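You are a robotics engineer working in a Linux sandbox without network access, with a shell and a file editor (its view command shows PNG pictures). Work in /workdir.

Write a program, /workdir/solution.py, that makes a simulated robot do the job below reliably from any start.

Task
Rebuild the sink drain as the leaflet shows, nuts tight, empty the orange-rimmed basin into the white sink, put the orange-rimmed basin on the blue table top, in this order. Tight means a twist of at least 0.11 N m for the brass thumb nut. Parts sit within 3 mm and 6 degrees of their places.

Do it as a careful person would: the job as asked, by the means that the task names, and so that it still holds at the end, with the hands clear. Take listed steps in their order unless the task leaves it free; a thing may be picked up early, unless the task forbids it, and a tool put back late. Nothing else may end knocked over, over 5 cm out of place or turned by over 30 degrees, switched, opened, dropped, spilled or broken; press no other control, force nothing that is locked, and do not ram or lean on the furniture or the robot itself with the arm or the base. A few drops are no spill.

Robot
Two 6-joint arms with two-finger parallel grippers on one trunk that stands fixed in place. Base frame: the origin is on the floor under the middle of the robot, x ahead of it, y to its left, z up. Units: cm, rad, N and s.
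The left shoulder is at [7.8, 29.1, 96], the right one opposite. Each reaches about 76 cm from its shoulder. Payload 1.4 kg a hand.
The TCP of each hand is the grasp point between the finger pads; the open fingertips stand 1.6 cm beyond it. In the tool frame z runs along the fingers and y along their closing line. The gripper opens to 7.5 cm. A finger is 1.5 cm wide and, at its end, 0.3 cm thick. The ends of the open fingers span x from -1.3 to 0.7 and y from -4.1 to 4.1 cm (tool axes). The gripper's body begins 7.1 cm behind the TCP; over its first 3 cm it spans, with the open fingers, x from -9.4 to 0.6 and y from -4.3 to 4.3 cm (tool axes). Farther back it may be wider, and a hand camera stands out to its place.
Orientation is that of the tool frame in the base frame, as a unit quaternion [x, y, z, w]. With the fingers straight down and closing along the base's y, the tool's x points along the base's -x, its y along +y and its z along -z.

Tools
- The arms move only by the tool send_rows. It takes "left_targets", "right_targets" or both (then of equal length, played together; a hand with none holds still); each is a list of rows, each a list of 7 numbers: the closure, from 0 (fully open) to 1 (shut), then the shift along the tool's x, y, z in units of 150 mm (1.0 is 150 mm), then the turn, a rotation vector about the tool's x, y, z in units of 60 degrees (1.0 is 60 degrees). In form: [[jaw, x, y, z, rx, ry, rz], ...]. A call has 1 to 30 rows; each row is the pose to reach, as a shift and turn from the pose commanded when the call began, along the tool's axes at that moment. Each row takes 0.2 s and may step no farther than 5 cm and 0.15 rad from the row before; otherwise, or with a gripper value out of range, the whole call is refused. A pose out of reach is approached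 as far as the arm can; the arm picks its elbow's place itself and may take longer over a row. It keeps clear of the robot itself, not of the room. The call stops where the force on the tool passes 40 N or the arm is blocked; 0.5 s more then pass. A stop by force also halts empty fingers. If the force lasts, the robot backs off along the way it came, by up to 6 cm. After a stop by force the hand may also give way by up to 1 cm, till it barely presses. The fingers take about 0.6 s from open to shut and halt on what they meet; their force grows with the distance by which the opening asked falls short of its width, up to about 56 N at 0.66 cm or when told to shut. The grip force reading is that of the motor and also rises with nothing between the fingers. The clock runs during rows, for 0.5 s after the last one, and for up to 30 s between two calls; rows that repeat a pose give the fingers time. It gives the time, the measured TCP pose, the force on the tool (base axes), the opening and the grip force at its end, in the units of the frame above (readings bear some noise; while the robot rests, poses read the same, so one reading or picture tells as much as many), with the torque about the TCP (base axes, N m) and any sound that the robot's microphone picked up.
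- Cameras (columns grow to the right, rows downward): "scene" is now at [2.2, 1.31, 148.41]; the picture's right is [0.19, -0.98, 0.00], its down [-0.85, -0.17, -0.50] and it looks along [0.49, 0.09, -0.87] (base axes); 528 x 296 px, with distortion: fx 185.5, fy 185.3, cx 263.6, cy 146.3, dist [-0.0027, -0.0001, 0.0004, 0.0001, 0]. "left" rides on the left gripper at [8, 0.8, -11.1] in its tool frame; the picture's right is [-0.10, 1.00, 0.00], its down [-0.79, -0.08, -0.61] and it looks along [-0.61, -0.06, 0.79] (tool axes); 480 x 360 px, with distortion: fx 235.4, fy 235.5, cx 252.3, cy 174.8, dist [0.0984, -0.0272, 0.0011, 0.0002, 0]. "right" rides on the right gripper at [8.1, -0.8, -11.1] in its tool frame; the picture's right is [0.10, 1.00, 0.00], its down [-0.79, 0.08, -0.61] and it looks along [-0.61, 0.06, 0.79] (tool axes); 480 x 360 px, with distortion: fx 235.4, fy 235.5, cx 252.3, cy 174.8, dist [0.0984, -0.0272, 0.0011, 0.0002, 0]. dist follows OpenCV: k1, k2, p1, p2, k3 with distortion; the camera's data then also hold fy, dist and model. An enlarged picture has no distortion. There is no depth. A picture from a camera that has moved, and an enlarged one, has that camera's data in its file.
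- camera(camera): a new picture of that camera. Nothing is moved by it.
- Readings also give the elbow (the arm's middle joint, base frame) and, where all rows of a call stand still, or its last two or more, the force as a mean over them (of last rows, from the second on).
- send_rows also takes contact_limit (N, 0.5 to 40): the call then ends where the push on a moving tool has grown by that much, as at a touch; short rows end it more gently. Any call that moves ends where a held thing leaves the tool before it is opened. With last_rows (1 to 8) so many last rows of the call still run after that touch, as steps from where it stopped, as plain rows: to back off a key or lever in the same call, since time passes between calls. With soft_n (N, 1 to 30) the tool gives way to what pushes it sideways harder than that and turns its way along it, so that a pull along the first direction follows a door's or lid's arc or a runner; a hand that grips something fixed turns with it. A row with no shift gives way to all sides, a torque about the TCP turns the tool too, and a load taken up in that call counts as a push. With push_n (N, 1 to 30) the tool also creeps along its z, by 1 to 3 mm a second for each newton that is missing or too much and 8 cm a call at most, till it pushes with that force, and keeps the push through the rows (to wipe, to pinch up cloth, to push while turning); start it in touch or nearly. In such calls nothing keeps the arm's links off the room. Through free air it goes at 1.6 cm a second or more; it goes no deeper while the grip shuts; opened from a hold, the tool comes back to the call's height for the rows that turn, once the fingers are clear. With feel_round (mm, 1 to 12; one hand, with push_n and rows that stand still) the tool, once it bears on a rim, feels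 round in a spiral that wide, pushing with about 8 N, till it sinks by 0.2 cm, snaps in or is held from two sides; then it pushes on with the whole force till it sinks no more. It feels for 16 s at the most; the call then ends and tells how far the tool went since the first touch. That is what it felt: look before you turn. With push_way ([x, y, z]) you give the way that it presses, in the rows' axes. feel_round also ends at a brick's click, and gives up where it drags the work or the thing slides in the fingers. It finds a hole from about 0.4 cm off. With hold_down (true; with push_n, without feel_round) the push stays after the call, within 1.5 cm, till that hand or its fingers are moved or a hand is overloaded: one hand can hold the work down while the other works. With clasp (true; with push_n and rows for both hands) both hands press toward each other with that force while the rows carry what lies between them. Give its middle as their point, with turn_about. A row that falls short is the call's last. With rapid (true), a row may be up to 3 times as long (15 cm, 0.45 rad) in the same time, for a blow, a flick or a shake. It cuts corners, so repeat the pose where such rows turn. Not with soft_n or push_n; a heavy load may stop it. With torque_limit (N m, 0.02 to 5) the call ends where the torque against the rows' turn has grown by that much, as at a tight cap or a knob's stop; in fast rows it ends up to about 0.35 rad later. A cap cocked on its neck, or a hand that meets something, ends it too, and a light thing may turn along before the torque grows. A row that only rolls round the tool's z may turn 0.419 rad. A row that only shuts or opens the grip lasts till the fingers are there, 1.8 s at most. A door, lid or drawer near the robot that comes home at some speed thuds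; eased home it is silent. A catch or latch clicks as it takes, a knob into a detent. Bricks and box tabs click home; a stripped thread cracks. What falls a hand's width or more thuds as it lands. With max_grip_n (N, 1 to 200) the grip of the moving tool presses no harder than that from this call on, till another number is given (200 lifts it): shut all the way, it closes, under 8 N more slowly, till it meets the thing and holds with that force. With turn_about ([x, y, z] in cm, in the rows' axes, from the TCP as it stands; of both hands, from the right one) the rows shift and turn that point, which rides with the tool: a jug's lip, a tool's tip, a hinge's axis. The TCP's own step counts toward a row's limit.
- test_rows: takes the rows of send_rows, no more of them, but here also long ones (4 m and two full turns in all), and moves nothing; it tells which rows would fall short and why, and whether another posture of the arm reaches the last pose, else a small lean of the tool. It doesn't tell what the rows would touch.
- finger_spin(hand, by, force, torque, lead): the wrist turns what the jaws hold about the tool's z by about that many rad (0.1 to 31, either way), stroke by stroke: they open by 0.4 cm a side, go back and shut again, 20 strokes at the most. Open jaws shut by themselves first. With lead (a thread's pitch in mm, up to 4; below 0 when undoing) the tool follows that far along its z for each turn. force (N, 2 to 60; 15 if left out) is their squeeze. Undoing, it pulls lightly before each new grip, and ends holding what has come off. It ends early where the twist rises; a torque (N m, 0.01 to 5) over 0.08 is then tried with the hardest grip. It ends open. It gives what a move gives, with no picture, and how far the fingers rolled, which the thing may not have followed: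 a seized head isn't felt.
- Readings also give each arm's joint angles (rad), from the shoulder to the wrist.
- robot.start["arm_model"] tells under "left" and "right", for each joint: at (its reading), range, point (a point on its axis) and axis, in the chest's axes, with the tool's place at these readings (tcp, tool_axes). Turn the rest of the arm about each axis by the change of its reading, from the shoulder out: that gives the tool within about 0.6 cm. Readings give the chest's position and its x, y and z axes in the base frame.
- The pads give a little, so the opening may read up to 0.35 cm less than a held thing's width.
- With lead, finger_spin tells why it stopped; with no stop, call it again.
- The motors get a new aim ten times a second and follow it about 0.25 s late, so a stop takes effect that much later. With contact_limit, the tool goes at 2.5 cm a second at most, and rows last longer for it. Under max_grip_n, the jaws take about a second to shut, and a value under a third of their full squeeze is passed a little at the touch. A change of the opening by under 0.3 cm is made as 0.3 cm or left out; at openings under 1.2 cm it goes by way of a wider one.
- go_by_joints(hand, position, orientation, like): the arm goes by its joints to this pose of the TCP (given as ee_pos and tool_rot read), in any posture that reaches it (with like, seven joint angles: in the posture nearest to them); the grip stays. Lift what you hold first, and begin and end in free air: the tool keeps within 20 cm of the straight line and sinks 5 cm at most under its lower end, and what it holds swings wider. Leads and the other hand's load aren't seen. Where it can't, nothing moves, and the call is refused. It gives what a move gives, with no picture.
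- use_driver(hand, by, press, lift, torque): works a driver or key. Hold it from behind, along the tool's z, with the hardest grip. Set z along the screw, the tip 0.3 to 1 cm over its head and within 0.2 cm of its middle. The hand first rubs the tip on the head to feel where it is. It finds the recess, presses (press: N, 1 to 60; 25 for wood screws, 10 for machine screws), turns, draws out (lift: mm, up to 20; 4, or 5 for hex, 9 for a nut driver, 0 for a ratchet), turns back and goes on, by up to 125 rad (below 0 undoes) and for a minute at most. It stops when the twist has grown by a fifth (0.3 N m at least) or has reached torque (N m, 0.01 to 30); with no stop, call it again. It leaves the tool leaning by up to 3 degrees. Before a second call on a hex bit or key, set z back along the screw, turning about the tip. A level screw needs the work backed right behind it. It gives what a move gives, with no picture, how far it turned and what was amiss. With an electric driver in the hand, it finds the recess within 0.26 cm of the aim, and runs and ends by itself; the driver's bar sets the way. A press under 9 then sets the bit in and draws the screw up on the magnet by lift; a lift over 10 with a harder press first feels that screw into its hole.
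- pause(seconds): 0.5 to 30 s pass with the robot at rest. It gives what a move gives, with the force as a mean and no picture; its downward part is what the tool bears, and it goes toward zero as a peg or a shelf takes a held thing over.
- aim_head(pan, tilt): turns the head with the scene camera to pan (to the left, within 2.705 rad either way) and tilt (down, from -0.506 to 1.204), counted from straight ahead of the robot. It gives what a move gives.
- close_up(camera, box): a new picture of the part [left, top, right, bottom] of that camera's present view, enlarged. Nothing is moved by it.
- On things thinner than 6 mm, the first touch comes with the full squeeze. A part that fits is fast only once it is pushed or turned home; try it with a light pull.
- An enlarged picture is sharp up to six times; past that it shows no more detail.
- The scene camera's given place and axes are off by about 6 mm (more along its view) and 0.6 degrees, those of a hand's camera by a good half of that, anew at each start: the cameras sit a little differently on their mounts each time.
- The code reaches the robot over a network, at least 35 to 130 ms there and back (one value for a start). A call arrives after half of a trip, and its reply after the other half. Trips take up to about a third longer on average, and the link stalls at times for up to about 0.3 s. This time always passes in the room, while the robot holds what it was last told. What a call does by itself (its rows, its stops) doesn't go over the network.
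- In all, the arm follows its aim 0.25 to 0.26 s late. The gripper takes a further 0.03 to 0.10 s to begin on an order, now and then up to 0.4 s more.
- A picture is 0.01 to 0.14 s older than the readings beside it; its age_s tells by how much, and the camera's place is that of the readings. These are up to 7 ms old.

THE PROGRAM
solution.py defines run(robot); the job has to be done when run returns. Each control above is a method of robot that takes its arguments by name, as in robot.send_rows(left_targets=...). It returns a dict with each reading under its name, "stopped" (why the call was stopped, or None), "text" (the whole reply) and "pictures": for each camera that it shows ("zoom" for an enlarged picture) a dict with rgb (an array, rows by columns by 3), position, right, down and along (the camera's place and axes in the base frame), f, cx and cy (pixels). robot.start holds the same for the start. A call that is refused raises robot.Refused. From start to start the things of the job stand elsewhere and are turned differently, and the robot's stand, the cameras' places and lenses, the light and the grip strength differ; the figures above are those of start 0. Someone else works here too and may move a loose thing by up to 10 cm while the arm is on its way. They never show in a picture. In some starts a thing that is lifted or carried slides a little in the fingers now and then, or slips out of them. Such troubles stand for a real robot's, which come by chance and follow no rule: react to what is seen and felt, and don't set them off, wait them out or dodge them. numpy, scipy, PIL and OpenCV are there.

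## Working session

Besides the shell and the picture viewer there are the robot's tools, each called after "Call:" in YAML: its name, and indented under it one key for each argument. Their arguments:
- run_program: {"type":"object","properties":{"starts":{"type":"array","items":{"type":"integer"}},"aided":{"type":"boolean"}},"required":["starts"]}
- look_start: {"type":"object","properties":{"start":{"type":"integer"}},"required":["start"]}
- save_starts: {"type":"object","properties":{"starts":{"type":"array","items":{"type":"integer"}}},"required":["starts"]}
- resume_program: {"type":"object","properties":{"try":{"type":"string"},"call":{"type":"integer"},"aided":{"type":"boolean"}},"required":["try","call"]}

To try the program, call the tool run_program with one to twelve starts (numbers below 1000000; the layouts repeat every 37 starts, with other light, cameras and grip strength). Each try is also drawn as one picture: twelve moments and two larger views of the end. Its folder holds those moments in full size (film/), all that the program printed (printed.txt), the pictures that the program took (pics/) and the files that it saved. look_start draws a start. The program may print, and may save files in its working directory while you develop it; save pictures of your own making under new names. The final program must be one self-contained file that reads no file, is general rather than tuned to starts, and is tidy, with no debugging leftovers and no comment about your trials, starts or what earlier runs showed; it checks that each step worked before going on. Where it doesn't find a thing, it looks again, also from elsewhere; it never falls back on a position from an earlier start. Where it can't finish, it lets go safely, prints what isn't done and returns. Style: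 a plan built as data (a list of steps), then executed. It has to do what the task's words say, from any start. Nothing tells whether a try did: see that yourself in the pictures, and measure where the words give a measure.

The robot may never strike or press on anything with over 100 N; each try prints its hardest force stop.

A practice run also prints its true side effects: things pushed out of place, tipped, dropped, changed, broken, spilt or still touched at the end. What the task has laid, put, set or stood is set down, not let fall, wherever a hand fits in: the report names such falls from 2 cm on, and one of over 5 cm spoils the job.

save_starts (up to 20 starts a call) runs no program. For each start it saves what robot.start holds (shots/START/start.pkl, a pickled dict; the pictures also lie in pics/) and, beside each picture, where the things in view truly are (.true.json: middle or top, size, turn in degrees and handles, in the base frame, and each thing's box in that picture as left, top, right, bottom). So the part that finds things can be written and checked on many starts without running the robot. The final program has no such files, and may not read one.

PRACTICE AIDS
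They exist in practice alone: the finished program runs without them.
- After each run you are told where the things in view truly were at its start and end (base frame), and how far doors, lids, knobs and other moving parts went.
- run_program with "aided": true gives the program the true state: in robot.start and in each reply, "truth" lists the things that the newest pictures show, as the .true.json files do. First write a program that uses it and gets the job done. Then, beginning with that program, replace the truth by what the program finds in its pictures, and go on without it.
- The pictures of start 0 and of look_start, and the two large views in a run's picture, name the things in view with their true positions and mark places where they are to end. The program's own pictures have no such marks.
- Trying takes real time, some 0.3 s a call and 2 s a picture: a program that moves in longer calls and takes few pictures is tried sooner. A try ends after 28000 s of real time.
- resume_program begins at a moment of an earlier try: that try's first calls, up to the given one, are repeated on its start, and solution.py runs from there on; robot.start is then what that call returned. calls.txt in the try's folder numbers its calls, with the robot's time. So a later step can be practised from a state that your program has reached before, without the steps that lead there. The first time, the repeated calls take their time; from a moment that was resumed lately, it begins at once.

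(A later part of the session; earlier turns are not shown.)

```bash
cd /workdir/dev; for s in 24 61 98 135; do echo == $s; sed -n '/> draw_nearer/,/stood too far/p' ../runs/059_start$s/lines.txt | grep -v "fit#" | grep "DRAG\|sight_part\|laid_on\|spot_near\|>>" | sed 's/nut\[51.9 -1.1 67.5\] y[-0-9.]* t0//' | cut -c1-200; done
```

```text
== 24
[534 922s p88] < laid_on  L nut [77.16 10.36 74.  ] (1.40 -1.40) = (P[76.36 10.59 76.5 ] t2.09 -1.40)   nut2[77.3  8.8 74.7] y-86.0 t0
[538 937s p89] < spot_near p89 nut [78.13 10.1  74.  ] 3.50 = [78.52 10.17 74.  ]   nut2[77.3  8.8 74.7] y-86.0 t0
[538 937s p89] < sight_part  L nut P[78.13 10.1  74.  ] t0.00 1.00 = P[78.09 10.07 73.94] t0.01   nut2[77.3  8.8 74.7] y-86.0 t0
[538 937s p89] < laid_on  L nut [78.09 10.07 73.94] (-1.40) = (P[77.24 10.3  76.36] t2.04 -1.40)   nut2[77.3  8.8 74.7] y-86.0 t0
[546 947s p90] DRAG True tip [76.86 11.2  75.73] want [76.38 11.98 74.44] F [ 1.2 -0.6  0.9] q [ 0.21  1.44  0.88 -0.34  1.48  1.34]  nut2[76.3  9.1 74.7] y-88.0 t0
[549 949s p92] < spot_near p92 nut [75.85 12.13 73.94] 3.50 = [78.11 11.   73.94]   nut2[76.3  9.1 74.7] y-88.0 t0
[549 949s p92] < sight_part  L nut P[75.85 12.13 73.94] t0.00 1.00 = P[77.08 10.79 73.95] t0.01   nut2[76.3  9.1 74.7] y-88.0 t0
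[549 949s p92] < laid_on  L nut [77.08 10.79 73.95] (-1.40) = (P[76.27 11.   76.44] t2.09 -1.40)   nut2[76.3  9.1 74.7] y-88.0 t0
[557 959s p93] DRAG True tip [76.92 13.06 75.53] want [76.38 13.7  74.45] F [ 1.6 -0.5  1.1] q [ 0.18  1.43  0.86 -0.26  1.47  1.33]  nut2[75.4 10.  74.7] y-87.0 t0
[560 961s p95] < spot_near p95 nut [75.85 13.85 73.95] 3.50 = [76.7  11.58 73.95]   nut2[75.3  9.8 74.7] y-86.0 t0
[560 961s p95] < sight_part  L nut P[75.85 13.85 73.95] t0.00 1.00 = P[76.12 11.46 73.92] t0.01   nut2[75.3  9.8 74.7] y-86.0 t0
[560 961s p95] < laid_on  L nut [76.12 11.46 73.92] (-1.40) = (P[75.35 11.66 76.49] t2.14 -1.40)   nut2[75.3  9.8 74.7] y-86.0 t0
[568 972s p96] DRAG True tip [76.32 14.76 74.36] want [76.15 15.18 74.42] F [ 1.8 -1.  -0.2] q [ 0.15  1.42  0.86 -0.17  1.46  1.31]  nut2[75.  11.2 74.7] y-81.0 t0
[571 974s p98] < spot_near p98 nut [75.62 15.32 73.92] 3.50 = [76.09 12.83 73.92]   nut2[75.  11.2 74.7] y-81.0 t0
[571 974s p98] < sight_part  L nut P[75.62 15.32 73.92] t0.00 1.00 = P[75.71 12.74 73.92] t0.01   nut2[75.  11.2 74.7] y-81.0 t0
[571 974s p98] < laid_on  L nut [75.71 12.74 73.92] (-1.40) = (P[74.98 12.92 76.55] t2.19 -1.40)   nut2[75.  11.2 74.7] y-81.0 t0
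[579 985s p99] DRAG True tip [75.59 14.71 75.65] want [74.92 15.48 74.42] F [ 1.9 -0.2  0.7] q [ 0.16  1.34  0.95 -0.17  1.47  1.32]  nut2[74.5 12.3 74.7] y-80.0 t0
[582 987s p101] < spot_near p101 nut [74.39 15.61 73.92] 3.50 = [75.25 14.05 73.92]   nut2[74.3 12.4 74.7] y-80.0 t0
[582 987s p101] < sight_part  L nut P[74.39 15.61 73.92] t0.00 1.00 = P[75.06 14.02 73.97] t0.01   nut2[74.3 12.4 74.7] y-80.0 t0
[582 987s p101] < laid_on  L nut [75.06 14.02 73.97] (-1.40) = (P[74.37 14.18 76.66] t2.24 -1.40)   nut2[74.3 12.4 74.7] y-80.0 t0
[590 998s p102] DRAG True tip [74.97 15.19 75.42] want [74.26 15.7  74.47] F [ 1.5 -0.2  0. ] q [ 0.16  1.32  0.95 -0.09  1.49  1.32]  nut2[72.9 13.3 74.7] y-83.0 t0
[593 999s p104] < spot_near p104 nut [73.73 15.82 73.97] 3.50 = [73.12 14.99 73.97]   nut2[72.6 13.4 74.7] y-83.0 t0
[593 999s p104] < sight_part  L nut P[73.73 15.82 73.97] t0.00 1.00 = P[73.26 15.03 73.94] t0.01   nut2[72.6 13.4 74.7] y-83.0 t0
[593 999s p104] < laid_on  L nut [73.26 15.03 73.94] (-1.40) = (P[72.74 15.15 76.81] t2.39 -1.40)   nut2[72.6 13.4 74.7] y-83.0 t0
[601 1010s p105] DRAG True tip [71.06 15.59 75.51] want [69.99 16.07 74.44] F [ 2.4 -0.8  0.7] q [0.17 1.18 1.14 0.   1.51 1.33]  nut2[69.6 14.2 74.7] y-79.0 t0
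[604 1012s p107] < spot_near p107 nut [69.45 16.19 73.94] 3.50 = [69.39 15.86 73.94]   nut2[68.9 14.4 74.7] y-78.0 t0
[604 1012s p107] < sight_part  L nut P[69.45 16.19 73.94] t0.00 1.00 = P[69.48 15.92 73.94] t0.01   nut2[68.9 14.4 74.7] y-78.0 t0
[604 1012s p107] < laid_on  L nut [69.48 15.92 73.94] (-1.40) = (P[69.01 16.03 76.86] t2.44 -1.40)   nut2[68.9 14.4 74.7] y-78.0 t0
[612 1022s p108] DRAG True tip [67.33 16.42 75.51] want [66.16 16.84 74.44] F [ 2.  -1.1  0.5] q [ 0.16  1.05  1.37 -0.05  1.51  1.32]  nut2[66.  15.1 74.7] y-73.0 t0
[615 1024s p110] < spot_near p110 nut [65.62 16.96 73.94] 3.50 = [65.71 16.8  73.94]   nut2[65.2 15.4 74.7] y-72.0 t0
[615 1024s p110] < sight_part  L nut P[65.62 16.96 73.94] t0.00 1.00 = P[65.81 16.86 73.96] t0.01   nut2[65.2 15.4 74.7] y-72.0 t0
[615 1024s p110] < laid_on  L nut [65.81 16.86 73.96] (-1.40) = (P[65.34 16.96 76.88] t2.44 -1.40)   nut2[65.2 15.4 74.7] y-72.0 t0
[623 1034s p111] DRAG True tip [63.76 17.53 75.51] want [62.48 17.78 74.46] F [ 1.9 -0.4  1.8] q [ 0.15  0.93  1.62 -0.18  1.51  1.32]  nut2[62.5 16.4 74.7] y-73.0 t0
[626 1036s p113] < spot_near p113 nut [61.95 17.9  73.96] 3.50 = [62.16 18.08 73.96]   nut2[61.7 16.7 74.7] y-71.0 t0
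[626 1036s p113] < sight_part  L nut P[61.95 17.9  73.96] t0.00 1.00 = P[62.21 18.1  73.98] t0.01   nut2[61.7 16.7 74.7] y-71.0 t0
== 61
[413 760s p78] < laid_on  L nut [75.24  9.48 74.  ] (1.40 -1.40) = (P[74.44  9.72 76.5 ] t2.09 1.40)   nut2[77.3  8.8 74.7] y-86.0 t0
[417 774s p79] < spot_near p79 nut [76.2  9.2 74. ] 3.50 = [76.84  9.59 74.  ]   nut2[77.3  8.8 74.7] y-86.0 t0
[417 774s p79] < sight_part  L nut P[76.2  9.2 74. ] t0.00 1.00 = P[76.63  9.82 74.14] t0.01   nut2[77.3  8.8 74.7] y-86.0 t0
[417 774s p79] < laid_on  L nut [76.63  9.82 74.14] (1.40) = (P[75.79 10.06 76.57] t2.04 1.40)   nut2[77.3  8.8 74.7] y-86.0 t0
[425 784s p80] DRAG True tip [74.91 11.45 74.55] want [74.8  11.52 74.64] F [ 0.8  0.  -0.6] q [ 0.34  1.43  0.93 -0.36  1.61 -1.41]  nut2[76.6  9.  74.7] y-85.0 t0
[428 786s p82] < spot_near p82 nut [74.27 11.67 74.14] 3.50 = [75.2  10.83 74.14]   nut2[76.6  9.  74.7] y-85.0 t0
[428 786s p82] < sight_part  L nut P[74.27 11.67 74.14] t0.00 1.00 = P[75.89  9.92 74.2 ] t0.01   nut2[76.6  9.  74.7] y-85.0 t0
[428 786s p82] < laid_on  L nut [75.89  9.92 74.2 ] (1.40) = (P[75.08 10.15 76.7 ] t2.09 1.40)   nut2[76.6  9.  74.7] y-85.0 t0
[436 797s p83] DRAG True tip [74.76 11.79 74.56] want [74.81 12.38 74.7 ] F [ 0.3 -0.8 -0.2] q [ 0.34  1.41  0.91 -0.27  1.6  -1.41]  nut2[76.   9.1 74.7] y-84.0 t0
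[439 799s p85] < spot_near p85 nut [74.28 12.53 74.2 ] 3.50 = [74.62 11.   74.2 ]   nut2[76.   9.1 74.7] y-84.0 t0
[439 799s p85] < sight_part  L nut P[74.28 12.53 74.2 ] t0.00 1.00 = P[75.27 10.03 74.15] t0.01   nut2[76.   9.1 74.7] y-84.0 t0
[439 799s p85] < laid_on  L nut [75.27 10.03 74.15] (1.40) = (P[74.47 10.27 76.65] t2.09 1.40)   nut2[76.   9.1 74.7] y-84.0 t0
[447 810s p86] DRAG True tip [74.83 12.53 74.52] want [74.82 13.01 74.65] F [ 1.  -1.7  0. ] q [ 0.32  1.4   0.94 -0.29  1.59 -1.42]  nut2[75.3  9.4 74.7] y-81.0 t0
[450 811s p88] < spot_near p88 nut [74.29 13.16 74.15] 3.50 = [74.13 11.24 74.15]   nut2[75.3  9.4 74.7] y-81.0 t0
[450 811s p88] < sight_part  L nut P[74.29 13.16 74.15] t0.00 1.00 = P[74.65 10.41 74.21] t0.01   nut2[75.3  9.4 74.7] y-81.0 t0
[450 811s p88] < laid_on  L nut [74.65 10.41 74.21] (1.40) = (P[73.88 10.63 76.78] t2.14 1.40)   nut2[75.3  9.4 74.7] y-81.0 t0
[458 822s p89] DRAG True tip [74.85 13.74 74.54] want [74.74 14.01 74.71] F [ 1.3 -1.4  0.1] q [ 0.3   1.39  0.91 -0.2   1.58 -1.43]  nut2[74.9 10.4 74.7] y-76.0 t0
[461 824s p91] < spot_near p91 nut [74.21 14.16 74.21] 3.50 = [73.81 11.97 74.21]   nut2[74.9 10.4 74.7] y-76.0 t0
[461 824s p91] < sight_part  L nut P[74.21 14.16 74.21] t0.00 1.00 = P[74.15 11.34 74.19] t0.01   nut2[74.9 10.4 74.7] y-76.0 t0
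[461 824s p91] < laid_on  L nut [74.15 11.34 74.19] (1.40) = (P[73.43 11.54 76.82] t2.19 1.40)   nut2[74.9 10.4 74.7] y-76.0 t0
[469 835s p92] DRAG True tip [74.34 13.8  75.53] want [73.72 14.42 74.69] F [2.1 0.2 0.5] q [ 0.3   1.34  0.96 -0.17  1.58 -1.42]  nut2[74.2 11.9 74.7] y-76.0 t0
[472 837s p94] < spot_near p94 nut [73.19 14.57 74.19] 3.50 = [73.05 13.08 74.19]   nut2[73.9 12.  74.7] y-74.0 t0
[472 837s p94] < sight_part  L nut P[73.19 14.57 74.19] t0.00 1.00 = P[73.15 12.96 74.17] t0.01   nut2[73.9 12.  74.7] y-74.0 t0
[472 837s p94] < laid_on  L nut [73.15 12.96 74.17] (1.40) = (P[72.52 13.12 76.93] t2.29 1.40)   nut2[73.9 12.  74.7] y-74.0 t0
[480 847s p95] DRAG True tip [73.64 14.13 75.37] want [73.01 14.55 74.67] F [ 1.4 -0.4  0.4] q [ 0.31  1.34  0.86  0.02  1.6  -1.4 ]  nut2[73.1 13.  74.7] y-74.0 t0
[483 849s p97] < spot_near p97 nut [72.47 14.68 74.17] 3.50 = [71.95 14.13 74.17]   nut2[72.7 13.1 74.7] y-73.0 t0
[483 849s p97] < sight_part  L nut P[72.47 14.68 74.17] t0.00 1.00 = P[71.98 14.08 74.19] t0.00   nut2[72.7 13.1 74.7] y-73.0 t0
[483 849s p97] < laid_on  L nut [71.98 14.08 74.19] (1.40) = (P[71.39 14.22 77.01] t2.34 1.40)   nut2[72.7 13.1 74.7] y-73.0 t0
[491 859s p98] DRAG True tip [69.55 14.92 75.5 ] want [68.7  15.11 74.69] F [-2.3  1.2  1.6] q [ 0.32  1.16  1.21 -0.09  1.61 -1.38]  nut2[69.5 13.5 74.7] y-74.0 t0
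[494 860s p100] < spot_near p100 nut [68.16 15.24 74.19] 3.50 = [68.1  14.34 74.19]   nut2[69.  13.6 74.7] y-73.0 t0
[494 860s p100] < sight_part  L nut P[68.16 15.24 74.19] t0.00 1.00 = P[68.14 14.26 74.19] t0.01   nut2[69.  13.6 74.7] y-73.0 t0
[494 860s p100] < laid_on  L nut [68.14 14.26 74.19] (1.40) = (P[67.67 14.38 77.11] t2.44 1.40)   nut2[69.  13.6 74.7] y-73.0 t0
[502 871s p101] DRAG True tip [65.87 14.95 75.61] want [64.81 15.16 74.69] F [2.  0.8 0.8] q [ 0.34  1.05  1.36 -0.05  1.62 -1.37]  nut2[65.8 14.3 74.7] y-73.0 t0
[505 872s p103] < spot_near p103 nut [64.27 15.29 74.19] 3.50 = [64.3  15.01 74.19]   nut2[65.2 14.4 74.7] y-73.0 t0
[505 872s p103] < sight_part  L nut P[64.27 15.29 74.19] t0.00 1.00 = P[64.32 14.99 74.23] t0.00   nut2[65.2 14.4 74.7] y-73.0 t0
[505 872s p103] < laid_on  L nut [64.32 14.99 74.23] (1.40) = (P[63.85 15.11 77.16] t2.44 1.40)   nut2[65.2 14.4 74.7] y-73.0 t0
[513 882s p104] DRAG True tip [62.2  15.56 75.64] want [60.99 15.89 74.73] F [ 2.1 -1.5  0.8] q [ 0.35  0.94  1.6  -0.17  1.62 -1.37]  nut2[62.2 15.1 74.7] y-75.0 t0
[516 884s p106] < spot_near p106 nut [60.46 16.03 74.23] 3.50 = [60.57 15.86 74.23]   nut2[61.5 15.2 74.7] y-75.0 t0
[516 884s p106] < sight_part  L nut P[60.46 16.03 74.23] t0.00 1.00 = P[60.61 15.78 74.22] t0.01   nut2[61.5 15.2 74.7] y-75.0 t0
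== 98
[422 795s p78] < laid_on  L nut [76.24  9.41 74.  ] (1.40 -1.40) = (P[75.44  9.64 76.5 ] t2.09 1.40)   nut2[77.3  8.8 74.7] y-86.0 t0
[426 810s p79] < spot_near p79 nut [77.2   9.12 74.  ] 3.50 = [77.49  9.73 74.  ]   nut2[77.3  8.8 74.7] y-86.0 t0
[426 810s p79] < sight_part  L nut P[77.2   9.12 74.  ] t0.00 1.00 = P[77.45  9.79 74.18] t0.00   nut2[77.3  8.8 74.7] y-86.0 t0
[426 810s p79] < laid_on  L nut [77.45  9.79 74.18] (1.40) = (P[76.61 10.03 76.61] t2.04 1.40)   nut2[77.3  8.8 74.7] y-86.0 t0
[434 820s p80] DRAG True tip [75.53 11.2  74.67] want [75.5  11.27 74.68] F [-0.5  0.3  0.5] q [ 0.35  1.42  0.94 -0.37  1.64 -1.4 ]  nut2[76.5  9.  74.7] y-85.0 t0
[437 822s p82] < spot_near p82 nut [74.97 11.42 74.18] 3.50 = [76.03 10.67 74.18]   nut2[76.5  9.  74.7] y-85.0 t0
[437 822s p82] < sight_part  L nut P[74.97 11.42 74.18] t0.00 1.00 = P[76.61  9.94 74.23] t0.00   nut2[76.5  9.  74.7] y-85.0 t0
[437 822s p82] < laid_on  L nut [76.61  9.94 74.23] (1.40) = (P[75.8  10.17 76.73] t2.09 1.40)   nut2[76.5  9.  74.7] y-85.0 t0
[445 833s p83] DRAG True tip [75.53 12.   74.52] want [75.52 12.4  74.73] F [ 1.2 -0.9 -0.1] q [ 0.34  1.41  0.93 -0.28  1.61 -1.4 ]  nut2[75.9  9.1 74.7] y-84.0 t0
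[448 835s p85] < spot_near p85 nut [74.99 12.55 74.23] 3.50 = [75.46 10.88 74.23]   nut2[75.9  9.1 74.7] y-84.0 t0
[448 835s p85] < sight_part  L nut P[74.99 12.55 74.23] t0.00 1.00 = P[75.99 10.1  74.22] t0.00   nut2[75.9  9.1 74.7] y-84.0 t0
[448 835s p85] < laid_on  L nut [75.99 10.1  74.22] (1.40) = (P[75.18 10.33 76.72] t2.09 1.40)   nut2[75.9  9.1 74.7] y-84.0 t0
[456 846s p86] DRAG True tip [75.64 12.65 74.47] want [75.53 13.08 74.72] F [-1.2  0.   0.3] q [ 0.33  1.4   0.94 -0.29  1.6  -1.41]  nut2[75.5  9.1 74.7] y-80.0 t0
[459 848s p88] < spot_near p88 nut [75.   13.23 74.22] 3.50 = [75.28 10.64 74.22]   nut2[75.5  9.1 74.7] y-80.0 t0
[459 848s p88] < sight_part  L nut P[75.   13.23 74.22] t0.00 1.00 = P[75.56 10.13 74.22] t0.01   nut2[75.5  9.1 74.7] y-80.0 t0
[459 848s p88] < laid_on  L nut [75.56 10.13 74.22] (1.40) = (P[74.79 10.34 76.79] t2.14 1.40)   nut2[75.5  9.1 74.7] y-80.0 t0
[467 859s p89] DRAG True tip [75.46 12.93 74.49] want [75.47 13.59 74.72] F [ 0.2 -0.2 -0.1] q [ 0.32  1.39  0.91 -0.19  1.59 -1.41]  nut2[75.   9.4 74.7] y-73.0 t0
[470 861s p91] < spot_near p91 nut [74.94 13.74 74.22] 3.50 = [74.85 10.9  74.22]   nut2[75.   9.4 74.7] y-73.0 t0
[470 861s p91] < sight_part  L nut P[74.94 13.74 74.22] t0.00 1.00 = P[75.12 10.38 74.19] t0.01   nut2[75.   9.4 74.7] y-73.0 t0
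[470 861s p91] < laid_on  L nut [75.12 10.38 74.19] (1.40) = (P[74.35 10.59 76.76] t2.14 1.40)   nut2[75.   9.4 74.7] y-73.0 t0
[478 872s p92] DRAG True tip [75.43 13.62 74.48] want [75.52 14.21 74.69] F [-0.4 -0.4  0.2] q [ 0.31  1.38  0.93 -0.21  1.58 -1.42]  nut2[74.8 10.2 74.7] y-67.0 t0
[481 874s p94] < spot_near p94 nut [74.99 14.36 74.19] 3.50 = [74.62 11.62 74.19]   nut2[74.8 10.2 74.7] y-67.0 t0
[481 874s p94] < sight_part  L nut P[74.99 14.36 74.19] t0.00 1.00 = P[74.84 11.19 74.24] t0.01   nut2[74.8 10.2 74.7] y-67.0 t0
[481 874s p94] < laid_on  L nut [74.84 11.19 74.24] (1.40) = (P[74.12 11.38 76.87] t2.19 1.40)   nut2[74.8 10.2 74.7] y-67.0 t0
[489 886s p95] DRAG True tip [74.65 14.31 74.47] want [74.66 14.51 74.74] F [ 1.1 -0.5 -0.4] q [ 0.3   1.34  0.96 -0.15  1.59 -1.41]  nut2[74.6 11.3 74.7] y-63.0 t0
[492 887s p97] < spot_near p97 nut [74.13 14.65 74.24] 3.50 = [74.42 12.46 74.24]   nut2[74.6 11.3 74.7] y-63.0 t0
[492 887s p97] < sight_part  L nut P[74.13 14.65 74.24] t0.00 1.00 = P[74.65 12.12 74.18] t0.01   nut2[74.6 11.3 74.7] y-63.0 t0
[492 887s p97] < laid_on  L nut [74.65 12.12 74.18] (1.40) = (P[73.96 12.29 76.87] t2.24 1.40)   nut2[74.6 11.3 74.7] y-63.0 t0
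[500 898s p98] DRAG True tip [74.79 14.06 75.61] want [73.95 14.7  74.68] F [ 2.1 -0.9  0.9] q [ 0.31  1.33  0.94 -0.1   1.6  -1.4 ]  nut2[73.8 12.4 74.8] y-62.0 t5
[503 900s p100] < spot_near p100 nut [73.42 14.84 74.18] 3.50 = [73.6  13.59 74.18]   nut2[73.6 12.6 74.7] y-51.0 t0
[503 900s p100] < sight_part  L nut P[73.42 14.84 74.18] t0.00 1.00 = P[73.69 13.49 74.2 ] t0.00   nut2[73.6 12.6 74.7] y-51.0 t0
[503 900s p100] < laid_on  L nut [73.69 13.49 74.2 ] (1.40) = (P[73.06 13.65 76.95] t2.29 1.40)   nut2[73.6 12.6 74.7] y-51.0 t0
[511 911s p101] DRAG True tip [71.14 14.98 74.47] want [71.07 15.11 74.7 ] F [ 0.6 -0.2 -0.3] q [ 0.32  1.21  1.16 -0.11  1.62 -1.39]  nut2[73.3 13.  74.7] y-41.0 t0
[514 913s p103] < spot_near p103 nut [70.54 15.24 74.2 ] 3.50 = [73.15 13.96 74.2 ]   nut2[73.3 13.  74.7] y-41.0 t0
[514 913s p103] < sight_part  L nut P[70.54 15.24 74.2 ] t0.00 1.00 = P[73.28 13.78 74.18] t0.01   nut2[73.3 13.  74.7] y-41.0 t0
[514 913s p103] < laid_on  L nut [73.28 13.78 74.18] (1.40) = (P[72.7  13.92 76.99] t2.34 1.40)   nut2[73.3 13.  74.7] y-41.0 t0
[522 924s p104] DRAG True tip [71.19 14.79 75.58] want [70.36 15.16 74.68] F [2.3 0.  0.1] q [ 0.32  1.19  1.14 -0.07  1.63 -1.38]  nut2[70.3 13.5 74.7] y-42.0 t0
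[525 926s p106] < spot_near p106 nut [69.82 15.29 74.18] 3.50 = [69.87 14.51 74.18]   nut2[69.9 13.5 74.7] y-41.0 t0
[525 926s p106] < sight_part  L nut P[69.82 15.29 74.18] t0.00 1.00 = P[69.9  14.51 74.24] t0.01   nut2[69.9 13.5 74.7] y-41.0 t0
[525 926s p106] < laid_on  L nut [69.9  14.51 74.24] (1.40) = (P[69.44 14.62 77.17] t2.44 1.40)   nut2[69.9 13.5 74.7] y-41.0 t0
[533 936s p107] DRAG True tip [67.54 15.1  75.52] want [66.58 15.41 74.74] F [1.3 0.5 0.9] q [ 0.34  1.09  1.28  0.    1.63 -1.36]  nut2[66.7 14.  74.7] y-40.0 t0
== 135
[417 799s p78] < laid_on  L nut [76.9   8.79 74.  ] (1.40 -1.40) = (P[76.1   9.03 76.5 ] t2.09 1.40)   nut2[77.3  8.8 74.7] y-86.0 t0
[421 814s p79] < spot_near p79 nut [77.86  8.5  74.  ] 3.50 = [78.58  8.85 74.  ]   nut2[77.3  8.8 74.7] y-86.0 t0
[421 814s p79] < sight_part  L nut P[77.86  8.5  74.  ] t0.00 1.00 = P[78.31  9.18 74.15] t0.01   nut2[77.3  8.8 74.7] y-86.0 t0
[421 814s p79] < laid_on  L nut [78.31  9.18 74.15] (1.40) = (P[77.47  9.43 76.58] t2.04 1.40)   nut2[77.3  8.8 74.7] y-86.0 t0
[429 826s p80] DRAG True tip [76.53 10.72 74.62] want [76.4  10.78 74.65] F [ 0.8 -0.9 -0.2] q [ 0.34  1.42  0.94 -0.36  1.61 -1.41]  nut2[76.7  9.  74.7] y-85.0 t0
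[432 828s p82] < spot_near p82 nut [75.88 10.93 74.15] 3.50 = [76.87 10.35 74.15]   nut2[76.7  9.  74.7] y-85.0 t0
[432 828s p82] < sight_part  L nut P[75.88 10.93 74.15] t0.00 1.00 = P[77.64  9.34 74.19] t0.01   nut2[76.7  9.  74.7] y-85.0 t0
[432 828s p82] < laid_on  L nut [77.64  9.34 74.19] (1.40) = (P[76.8   9.58 76.62] t2.04 1.40)   nut2[76.7  9.  74.7] y-85.0 t0
[440 839s p83] DRAG True tip [76.3  11.14 74.63] want [76.42 11.62 74.69] F [ 0.8 -0.3  0.3] q [ 0.34  1.41  0.98 -0.38  1.6  -1.41]  nut2[76.   9.  74.7] y-84.0 t0
[443 841s p85] < spot_near p85 nut [75.89 11.77 74.19] 3.50 = [77.21  9.03 74.19]   nut2[76.   9.  74.7] y-84.0 t0
[443 841s p85] < sight_part  L nut P[75.89 11.77 74.19] t0.00 1.00 = P[76.95  9.43 74.17] t0.01   nut2[76.   9.  74.7] y-84.0 t0
[443 841s p85] < laid_on  L nut [76.95  9.43 74.17] (1.40) = (P[76.14  9.66 76.66] t2.09 1.40)   nut2[76.   9.  74.7] y-84.0 t0
[451 852s p86] DRAG True tip [76.4  12.27 74.62] want [76.36 12.39 74.67] F [ 1.  -0.6  0.9] q [ 0.32  1.39  0.95 -0.29  1.59 -1.42]  nut2[75.   9.7 74.7] y-82.0 t0
[454 854s p88] < spot_near p88 nut [75.84 12.54 74.17] 3.50 = [75.45 11.02 74.17]   nut2[75.   9.7 74.7] y-82.0 t0
[454 854s p88] < sight_part  L nut P[75.84 12.54 74.17] t0.00 1.00 = P[76.01 10.01 74.16] t0.01   nut2[75.   9.7 74.7] y-82.0 t0
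[454 854s p88] < laid_on  L nut [76.01 10.01 74.16] (1.40) = (P[75.24 10.23 76.72] t2.14 1.40)   nut2[75.   9.7 74.7] y-82.0 t0
[462 866s p89] DRAG True tip [76.12 13.27 74.6 ] want [75.98 13.59 74.66] F [ 1.2 -1.2 -1.4] q [ 0.3   1.37  0.96 -0.22  1.58 -1.42]  nut2[74.7 11.  74.7] y-75.0 t0
[465 868s p91] < spot_near p91 nut [75.45 13.75 74.16] 3.50 = [75.65 11.36 74.16]   nut2[74.7 11.  74.7] y-75.0 t0
[465 868s p91] < sight_part  L nut P[75.45 13.75 74.16] t0.00 1.00 = P[75.67 11.34 74.14] t0.01   nut2[74.7 11.  74.7] y-75.0 t0
[465 868s p91] < laid_on  L nut [75.67 11.34 74.14] (1.40) = (P[74.94 11.54 76.77] t2.19 1.40)   nut2[74.7 11.  74.7] y-75.0 t0
[473 879s p92] DRAG True tip [75.52 13.5  75.64] want [74.75 13.96 74.64] F [ 1.4 -0.5  0.7] q [ 0.3   1.31  1.02 -0.21  1.59 -1.42]  nut2[73.8 12.3 74.7] y-74.0 t0
[476 881s p94] < spot_near p94 nut [74.22 14.1  74.14] 3.50 = [74.7  12.63 74.14]   nut2[73.8 12.4 74.7] y-72.0 t0
[476 881s p94] < sight_part  L nut P[74.22 14.1  74.14] t0.00 1.00 = P[74.68 12.7  74.16] t0.01   nut2[73.8 12.4 74.7] y-72.0 t0
[476 881s p94] < laid_on  L nut [74.68 12.7  74.16] (1.40) = (P[74.05 12.86 76.92] t2.29 1.40)   nut2[73.8 12.4 74.7] y-72.0 t0
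[484 892s p95] DRAG True tip [72.24 14.13 74.55] want [72.06 14.3  74.66] F [ 2.  -0.1  0.7] q [ 0.32  1.23  1.13 -0.09  1.61 -1.39]  nut2[73.7 12.5 74.7] y-62.0 t0
[487 894s p97] < spot_near p97 nut [71.53 14.44 74.16] 3.50 = [74.15 13.36 74.16]   nut2[73.7 12.5 74.7] y-62.0 t0
[487 894s p97] < sight_part  L nut P[71.53 14.44 74.16] t0.00 1.00 = P[74.58 12.79 74.15] t0.01   nut2[73.7 12.5 74.7] y-62.0 t0
[487 894s p97] < laid_on  L nut [74.58 12.79 74.15] (1.40) = (P[73.94 12.95 76.9 ] t2.29 1.40)   nut2[73.7 12.5 74.7] y-62.0 t0
[495 906s p98] DRAG True tip [72.7  13.97 75.65] want [71.83 14.35 74.65] F [ 2.4 -0.5  0.9] q [ 0.32  1.21  1.15 -0.13  1.61 -1.4 ]  nut2[71.  13.2 74.7] y-55.0 t0
[498 908s p100] < spot_near p100 nut [71.3  14.49 74.15] 3.50 = [71.32 13.65 74.15]   nut2[70.6 13.3 74.7] y-53.0 t0
[498 908s p100] < sight_part  L nut P[71.3  14.49 74.15] t0.00 1.00 = P[71.43 13.55 74.14] t0.01   nut2[70.6 13.3 74.7] y-53.0 t0
[498 908s p100] < laid_on  L nut [71.43 13.55 74.14] (1.40) = (P[70.97 13.67 77.07] t2.44 1.40)   nut2[70.6 13.3 74.7] y-53.0 t0
[506 919s p101] DRAG True tip [69.1  14.25 75.64] want [68.15 14.57 74.64] F [1.1 0.1 0.3] q [ 0.33  1.11  1.23  0.03  1.61 -1.38]  nut2[67.5 13.8 74.7] y-47.0 t0
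[509 921s p103] < spot_near p103 nut [67.62 14.71 74.14] 3.50 = [67.51 13.98 74.14]   nut2[66.8 13.9 74.7] y-44.0 t0
[509 921s p103] < sight_part  L nut P[67.62 14.71 74.14] t0.00 1.00 = P[67.57 13.92 74.14] t0.01   nut2[66.8 13.9 74.7] y-44.0 t0
[509 921s p103] < laid_on  L nut [67.57 13.92 74.14] (1.40) = (P[67.1  14.04 77.06] t2.44 1.40)   nut2[66.8 13.9 74.7] y-44.0 t0
[517 932s p104] DRAG True tip [65.38 14.48 75.61] want [64.23 14.81 74.64] F [ 1.5 -0.3 -0.1] q [ 0.35  0.99  1.5  -0.11  1.62 -1.37]  nut2[63.8 14.6 74.7] y-42.0 t0
[520 934s p106] < spot_near p106 nut [63.7  14.95 74.14] 3.50 = [63.5  14.79 74.14]   nut2[62.8 14.7 74.7] y-45.0 t0
[520 934s p106] < sight_part  L nut P[63.7  14.95 74.14] t0.00 1.00 = P[63.53 14.76 74.16] t0.00   nut2[62.8 14.7 74.7] y-45.0 t0
[520 934s p106] < laid_on  L nut [63.53 14.76 74.16] (1.40) = (P[63.06 14.88 77.08] t2.44 1.40)   nut2[62.8 14.7 74.7] y-45.0 t0
[528 944s p107] DRAG True tip [61.21 15.35 75.59] want [60.2  15.65 74.66] F [0.9 0.4 1.6] q [ 0.36  0.87  1.75 -0.25  1.63 -1.36]  nut2[59.6 15.3 74.7] y-43.0 t0
```

```bash
cd /workdir/dev; grep -B14 -A3 "TROUBLE the left hand was stopped" ../runs/059_start24/lines.txt | grep -v "fit#" | cut -c1-250; echo; grep -B22 -A14 "TROUBLE the ring is not seated" ../runs/059_start35/lines.txt | cut -c1-200; echo; grep -B16 -A8 "TROUBLE the funnel is not seated" ../runs/059_start21/lines.txt | cut -c1-200
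```

```text
[119 174s p23] creep l tip [51.99 -3.56 65.97] miss [-0.25 -0.24 -0.  ] F [ 2. -1.  5.] gap 2.07 held [52.72 -4.11 62.6 ] ax[-9.3  7.9] cup[51.7 -4.8 64.8] y36.0 t18
[120 175s p23] creep l tip [51.97 -3.76 65.75] miss [-0.24 -0.04 -0.14] F [ 3. -2.  3.] gap 2.11 held [52.71 -4.31 62.39] ax[-9.6  7.9] cup[51.7 -4.8 64.5] y36.0 t18
[120 175s p23] > lower_to L f -4.74 -6.90
[121 176s p23] creep l tip [52.07 -3.81 65.49] miss [-0.36  0.   -0.88] F [ 1. -1.  7.] gap 2.11 held [52.83 -4.35 62.13] ax[-9.8  7.7] cup[51.8 -4.9 64.2] y36.0 t18
[121 176s p23] < lower_to = -4.86  cup[51.8 -4.9 64.2] y36.0 t18
[123 178s p23] creep l tip [51.84 -3.29 66.44] miss [0.07 0.52 0.04] F [ 3. -4.  2.] gap 2.11 held [52.63 -3.89 63.1 ] ax[-10.2   8.7] cup[51.5 -4.7 65.2] y36.0 t19
[124 179s p23] creep l tip [51.93 -3.24 66.34] miss [-0.02  0.47 -0.26] F [ 1. -3.  4.] gap 2.11 held [52.71 -3.84 62.99] ax[-10.1   8.8] cup[51.5 -4.7 65.2] y35.0 t19
[125 180s p23] creep l tip [52.   -3.25 66.04] miss [-0.1   0.51 -0.33] F [ 2. -3.  4.] gap 2.11 held [52.79 -3.88 62.71] ax[-10.3   9.2] cup[51.6 -4.8 64.9] y35.0 t20
[125 180s p23] > lower_to L f -4.61 -6.90
[126 181s p23] creep l tip [52.13 -3.39 65.42] miss [-0.25  0.69 -0.71] F [ 2. -2.  6.] gap 2.11 held [52.94 -4.06 62.09] ax[-10.6   9.8] cup[51.8 -4.9 64.3] y35.0 t21
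[126 181s p23] < lower_to = -4.90  cup[51.8 -4.9 64.3] y35.0 t21
[128 183s p23] creep l tip [51.66 -3.45 66.36] miss [-0.31 -0.01  0.06] F [ 6. -4.  0.] gap 2.11 held [52.47 -4.12 63.03] ax[-10.7   9.9] cup[51.6 -4.7 65.2] y36.0 t21
[129 184s p23] creep l tip [51.72 -3.4  66.3 ] miss [-0.4  -0.05 -0.29] F [ 6. -4.  3.] gap 2.11 held [52.56 -4.07 62.98] ax[-10.9   9.9] cup[51.6 -4.7 65.1] y36.0 t21
[130 185s p23]   >> send_rows stopped in row 1 (left hand): the arm was blocked (hand on something outside); the commanded pose is now the measured one
[130 185s p23] TROUBLE the left hand was stopped cup[51.9 -4.9 65.1] y36.0 t23
[130 185s p23] > let_go  R 96.40
[130 185s p23] < let_go = None  cup[51.9 -4.9 65.1] y36.0 t23
[130 185s p23] > lower_in  L [0. 0. 0.] 0.17 -6.60

[211 328s p43] < sight_drain  L p43 [53.01 -0.81 66.92] = [53.   -0.83 66.95]  ring[51.9  0.2 68.6] y162.0 t0
[212 329s p43] creep l tip [53.2  -1.33 68.38] miss [-0.18  0.23 -0.31] F [ 3. -3. -2.] gap 3.80 held [53.18 -1.06 68.15] ax[-0.2  0.2] ring[51.9 -0.1 68.3] y162.0 t0
[212 329s p43] > lower_to L f 0.90 -2.75
[213 330s p43] creep l tip [52.86 -1.04 67.45] miss [ 0.16 -0.06  0.12] F [ 4. -1. -1.] gap 3.80 held [52.84 -0.76 67.23] ax[ 0.2 -0. ] ring[51.5  0.1 67.4] y162.0 t1
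[214 331s p43] creep l tip [53.07 -1.23 67.31] miss [-0.04  0.13 -0.24] F [-3.  2.  2.] gap 3.80 held [53.04 -0.95 67.08] ax[-0.2  0.2] ring[51.8 -0.1 67.4] y162.0 t0
[215 332s p43] creep l tip [53.07 -1.15 66.95] miss [-0.05  0.05 -0.38] F [-0.  0.  1.] gap 3.80 held [53.05 -0.87 66.73] ax[-0.2  0.2] ring[51.8  0.  67. ] y162.0 t0
[216 333s p43] creep l tip [53.14 -1.2  66.19] miss [-0.12  0.1  -0.12] F [ 1. -1. -0.] gap 3.80 held [53.11 -0.93 65.96] ax[-0.2  0.2] ring[51.8 -0.1 66.2] y162.0 t0
[217 334s p43] creep l tip [53.06 -1.1  65.07] miss [-0.04  0.    0.  ] F [-3.  1.  2.] gap 3.80 held [53.04 -0.83 64.85] ax[-0.2  0.3] ring[51.7  0.  65.1] y162.0 t0
[218 335s p43] creep l tip [53.04 -1.09 64.55] miss [-0.02 -0.01 -0.13] F [-1.  1.  2.] gap 3.80 held [53.02 -0.82 64.33] ax[-0.3  0.2] ring[51.7  0.  64.6] y162.0 t0
[218 335s p43] < lower_to = None  ring[51.7  0.  64.6] y162.0 t0
[218 335s p43] < lower_in = None  ring[51.7  0.  64.6] y162.0 t0
[218 335s p43] > let_go  L 73.00
[219 336s p43] set_gap l 1.60 -> 1.57 0N ring[51.7  0.  64.5] y162.0 t0
[220 339s p43] < let_go = None  ring[51.7  0.  64.5] y162.0 t0
      fit#56 p44 flange at [53.09 -0.76 66.95] d [-0.1  -0.02 -0.05] tilt [-0.1  0.2] sup 0.93 seen 0.97 err 0.00
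[221 339s p44] < sight_drain  L p44 [53.19 -0.74 67.  ] = [53.09 -0.76 66.95]  ring[51.7  0.  64.5] y162.0 t0
      fit#57 p44 ring at [53.02 -0.99 64.09] d [-0.07 -0.23 -0.01] tilt [-0.1 -2.6] sup 0.58 seen 0.59 err 0.00
      fit#58 p44 ring at [52.93 -0.6  64.47] d [-0.16  0.17 -0.23] tilt [2.3 0.7] sup 0.72 seen 0.59 err 0.00
      fit#59 p44 ring at [52.73 -0.15 64.83] d [-0.36  0.61 -0.99] tilt [0.  6.4] sup 0.74 seen 0.56 err 0.00
      fit#60 p44 ring at [52.93 -0.41 66.38] d [-0.16  0.35 -0.57] tilt [ 1.7 -3.8] sup 0.41 seen 1.00 err 0.00
      fit#61 p44 ring at [58.49 -4.4  67.  ] d [0. 0. 0.] tilt [0. 0.] sup 0.00 seen 0.00 err 0.00
[221 339s p44] < sight_in_drain  L ring [0. 0. 0.] = P[-0.36  0.61  0.73] t0.11  ring[51.7  0.  64.5] y162.0 t0
[221 339s p44] TROUBLE the ring is not seated ring[51.7  0.  64.5] y162.0 t0
[221 339s p44] > let_go  L 75.00
[222 340s p44] < let_go = None  ring[51.7  0.  64.5] y162.0 t0
[222 340s p44] > let_go  R 96.40
[222 340s p44] < let_go = None  ring[51.7  0.  64.5] y162.0 t0
[225 348s p45] survey grate[48.4 24.3] sieve[51. 34.] funnel[59.9 35.9] nut[41.2 38.6] nut[45.2 40.2] ring[51.7  0.  64.5] y162.0 t0
      fit#62 p46 flange at [53.16 -0.71 66.99] d [-0.03  0.03 -0.01] tilt [-0.  0.] sup 0.94 seen 0.95 err 0.00
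[229 360s p46] < sight_drain  R p46 [53.19 -0.74 67.  ] = [53.16 -0.71 66.99]  ring[51.7  0.  64.5] y162.0 t0
      fit#63 p46 ring at [53.19 -0.58 64.13] d [ 0.02  0.13 -0.01] tilt [1.  0.5] sup 0.65 seen 0.65 err 0.00
[229 360s p46] < sight_in_drain  R ring [0. 0. 0.] = P[ 0.02  0.13 -0.01] t0.02  ring[51.7  0.  64.5] y162.0 t0
[229 360s p46] CHECK 6 call 229
[229 360s p46] ===== put in the dip funnel
[232 368s p47] survey grate[48.4 24.3] sieve[51. 34.] funnel[59.9 35.9] nut[41.2 38.6] nut[45.2 40.2] funnel[58.6 36.6 75.7] y-139.0 t0
[232 368s p47] > take  funnel 2 [53.19 -0.74 67.  ]
[232 368s p47] < best_hand  funnel P[59.91 35.94 74.  ] t0.00 [53.19 -0.74 67.  ] = (L (0.52 0.11 0.35))  funnel[58.6 36.6 75.7] y-139.0 t0

[198 290s p46] creep l tip [42.44  3.96 69.01] miss [ 0.09 -0.01 -0.15] F [-1.  0. -0.] gap 5.54 held [42.2   4.27 66.03] ax[ 0.4 -0.3] funnel[41.6  5.3 67.7] y43.0 t1
[199 291s p46] creep l tip [42.47  3.97 67.95] miss [ 0.05 -0.01 -0.08] F [1. 0. 0.] gap 5.54 held [42.23  4.27 64.96] ax[ 0.3 -0.3] funnel[41.6  5.3 66.7] y43.0 t1
[200 292s p46] creep l tip [42.59  3.94 67.15] miss [-0.06  0.02  0.07] F [-1. -1.  0.] gap 5.54 held [42.35  4.24 64.16] ax[ 0.3 -0.3] funnel[41.7  5.2 65.9] y43.0 t1
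[200 292s p46] < lower_to = None  funnel[41.7  5.2 65.9] y43.0 t1
[200 292s p46] < lower_in = None  funnel[41.7  5.2 65.9] y43.0 t1
[200 292s p46] > let_go  L 73.00
[201 293s p46] set_gap l 6.60 -> 6.62 0N funnel[41.8  5.1 64.7] y42.0 t14
[202 295s p46] < let_go = None  funnel[41.8  5.1 64.7] y42.0 t14
      fit#64 p47 flange at [42.46  4.43 66.99] d [ 0.22  0.11 -0.01] tilt [-0.4  0.1] sup 0.92 seen 0.90 err 0.00
[203 295s p47] < sight_drain  L p47 [42.24  4.32 67.  ] = [42.46  4.43 66.99]  funnel[41.8  5.1 64.7] y42.0 t14
      fit#65 p47 funnel at [42.51  4.35 62.27] d [ 0.05 -0.08  0.04] tilt [ 1.9 -1.8] sup 0.57 seen 0.64 err 0.00
      fit#66 p47 funnel at [42.02  4.92 63.29] d [-0.44  0.49  0.45] tilt [  8.9 -10.3] sup 0.91 seen 1.00 err 0.00
      fit#67 p47 funnel at [42.72  4.53 64.68] d [ 0.27  0.1  -0.24] tilt [-11.1   2.4] sup 0.29 seen 1.00 err 0.00
      fit#68 p47 funnel at [41.91  4.47 66.62] d [-0.54  0.04 -0.37] tilt [-7.5  4.7] sup 0.08 seen 1.00 err 0.00
      fit#69 p47 funnel at [38.99  8.7  66.31] d [ 0.2   0.06 -0.69] tilt [10.1 -9.1] sup 0.17 seen 0.93 err 0.00
[203 295s p47] < sight_in_drain  L funnel [0. 0. 0.] = P[-0.44  0.49  1.05] t0.24  funnel[41.8  5.1 64.7] y42.0 t14
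[203 295s p47] TROUBLE the funnel is not seated funnel[41.8  5.1 64.7] y42.0 t14
[203 295s p47] > let_go  L 75.00
[204 296s p47] < let_go = None  funnel[41.8  5.1 64.7] y42.0 t14
[204 296s p47] > let_go  R 96.40
[204 296s p47] < let_go = None  funnel[41.8  5.1 64.7] y42.0 t14
[206 302s p48] survey grate[53.  37.3] sieve[48.6 26.3] nut[35.3 41.1] nut[42.  31.9] funnel[41.8  5.1 64.7] y42.0 t14
      fit#70 p49 flange at [42.17  4.35 66.98] d [-0.07  0.03 -0.02] tilt [-0.   0.1] sup 0.77 seen 0.86 err 0.00
[210 314s p49] < sight_drain  L p49 [42.24  4.32 67.  ] = [42.17  4.35 66.98]  funnel[41.8  5.1 64.7] y42.0 t14
      fit#71 p49 funnel at [42.03  3.95 62.3 ] d [-0.14 -0.4   0.07] tilt [1.5 1.5] sup 0.51 seen 0.65 err 0.00
```

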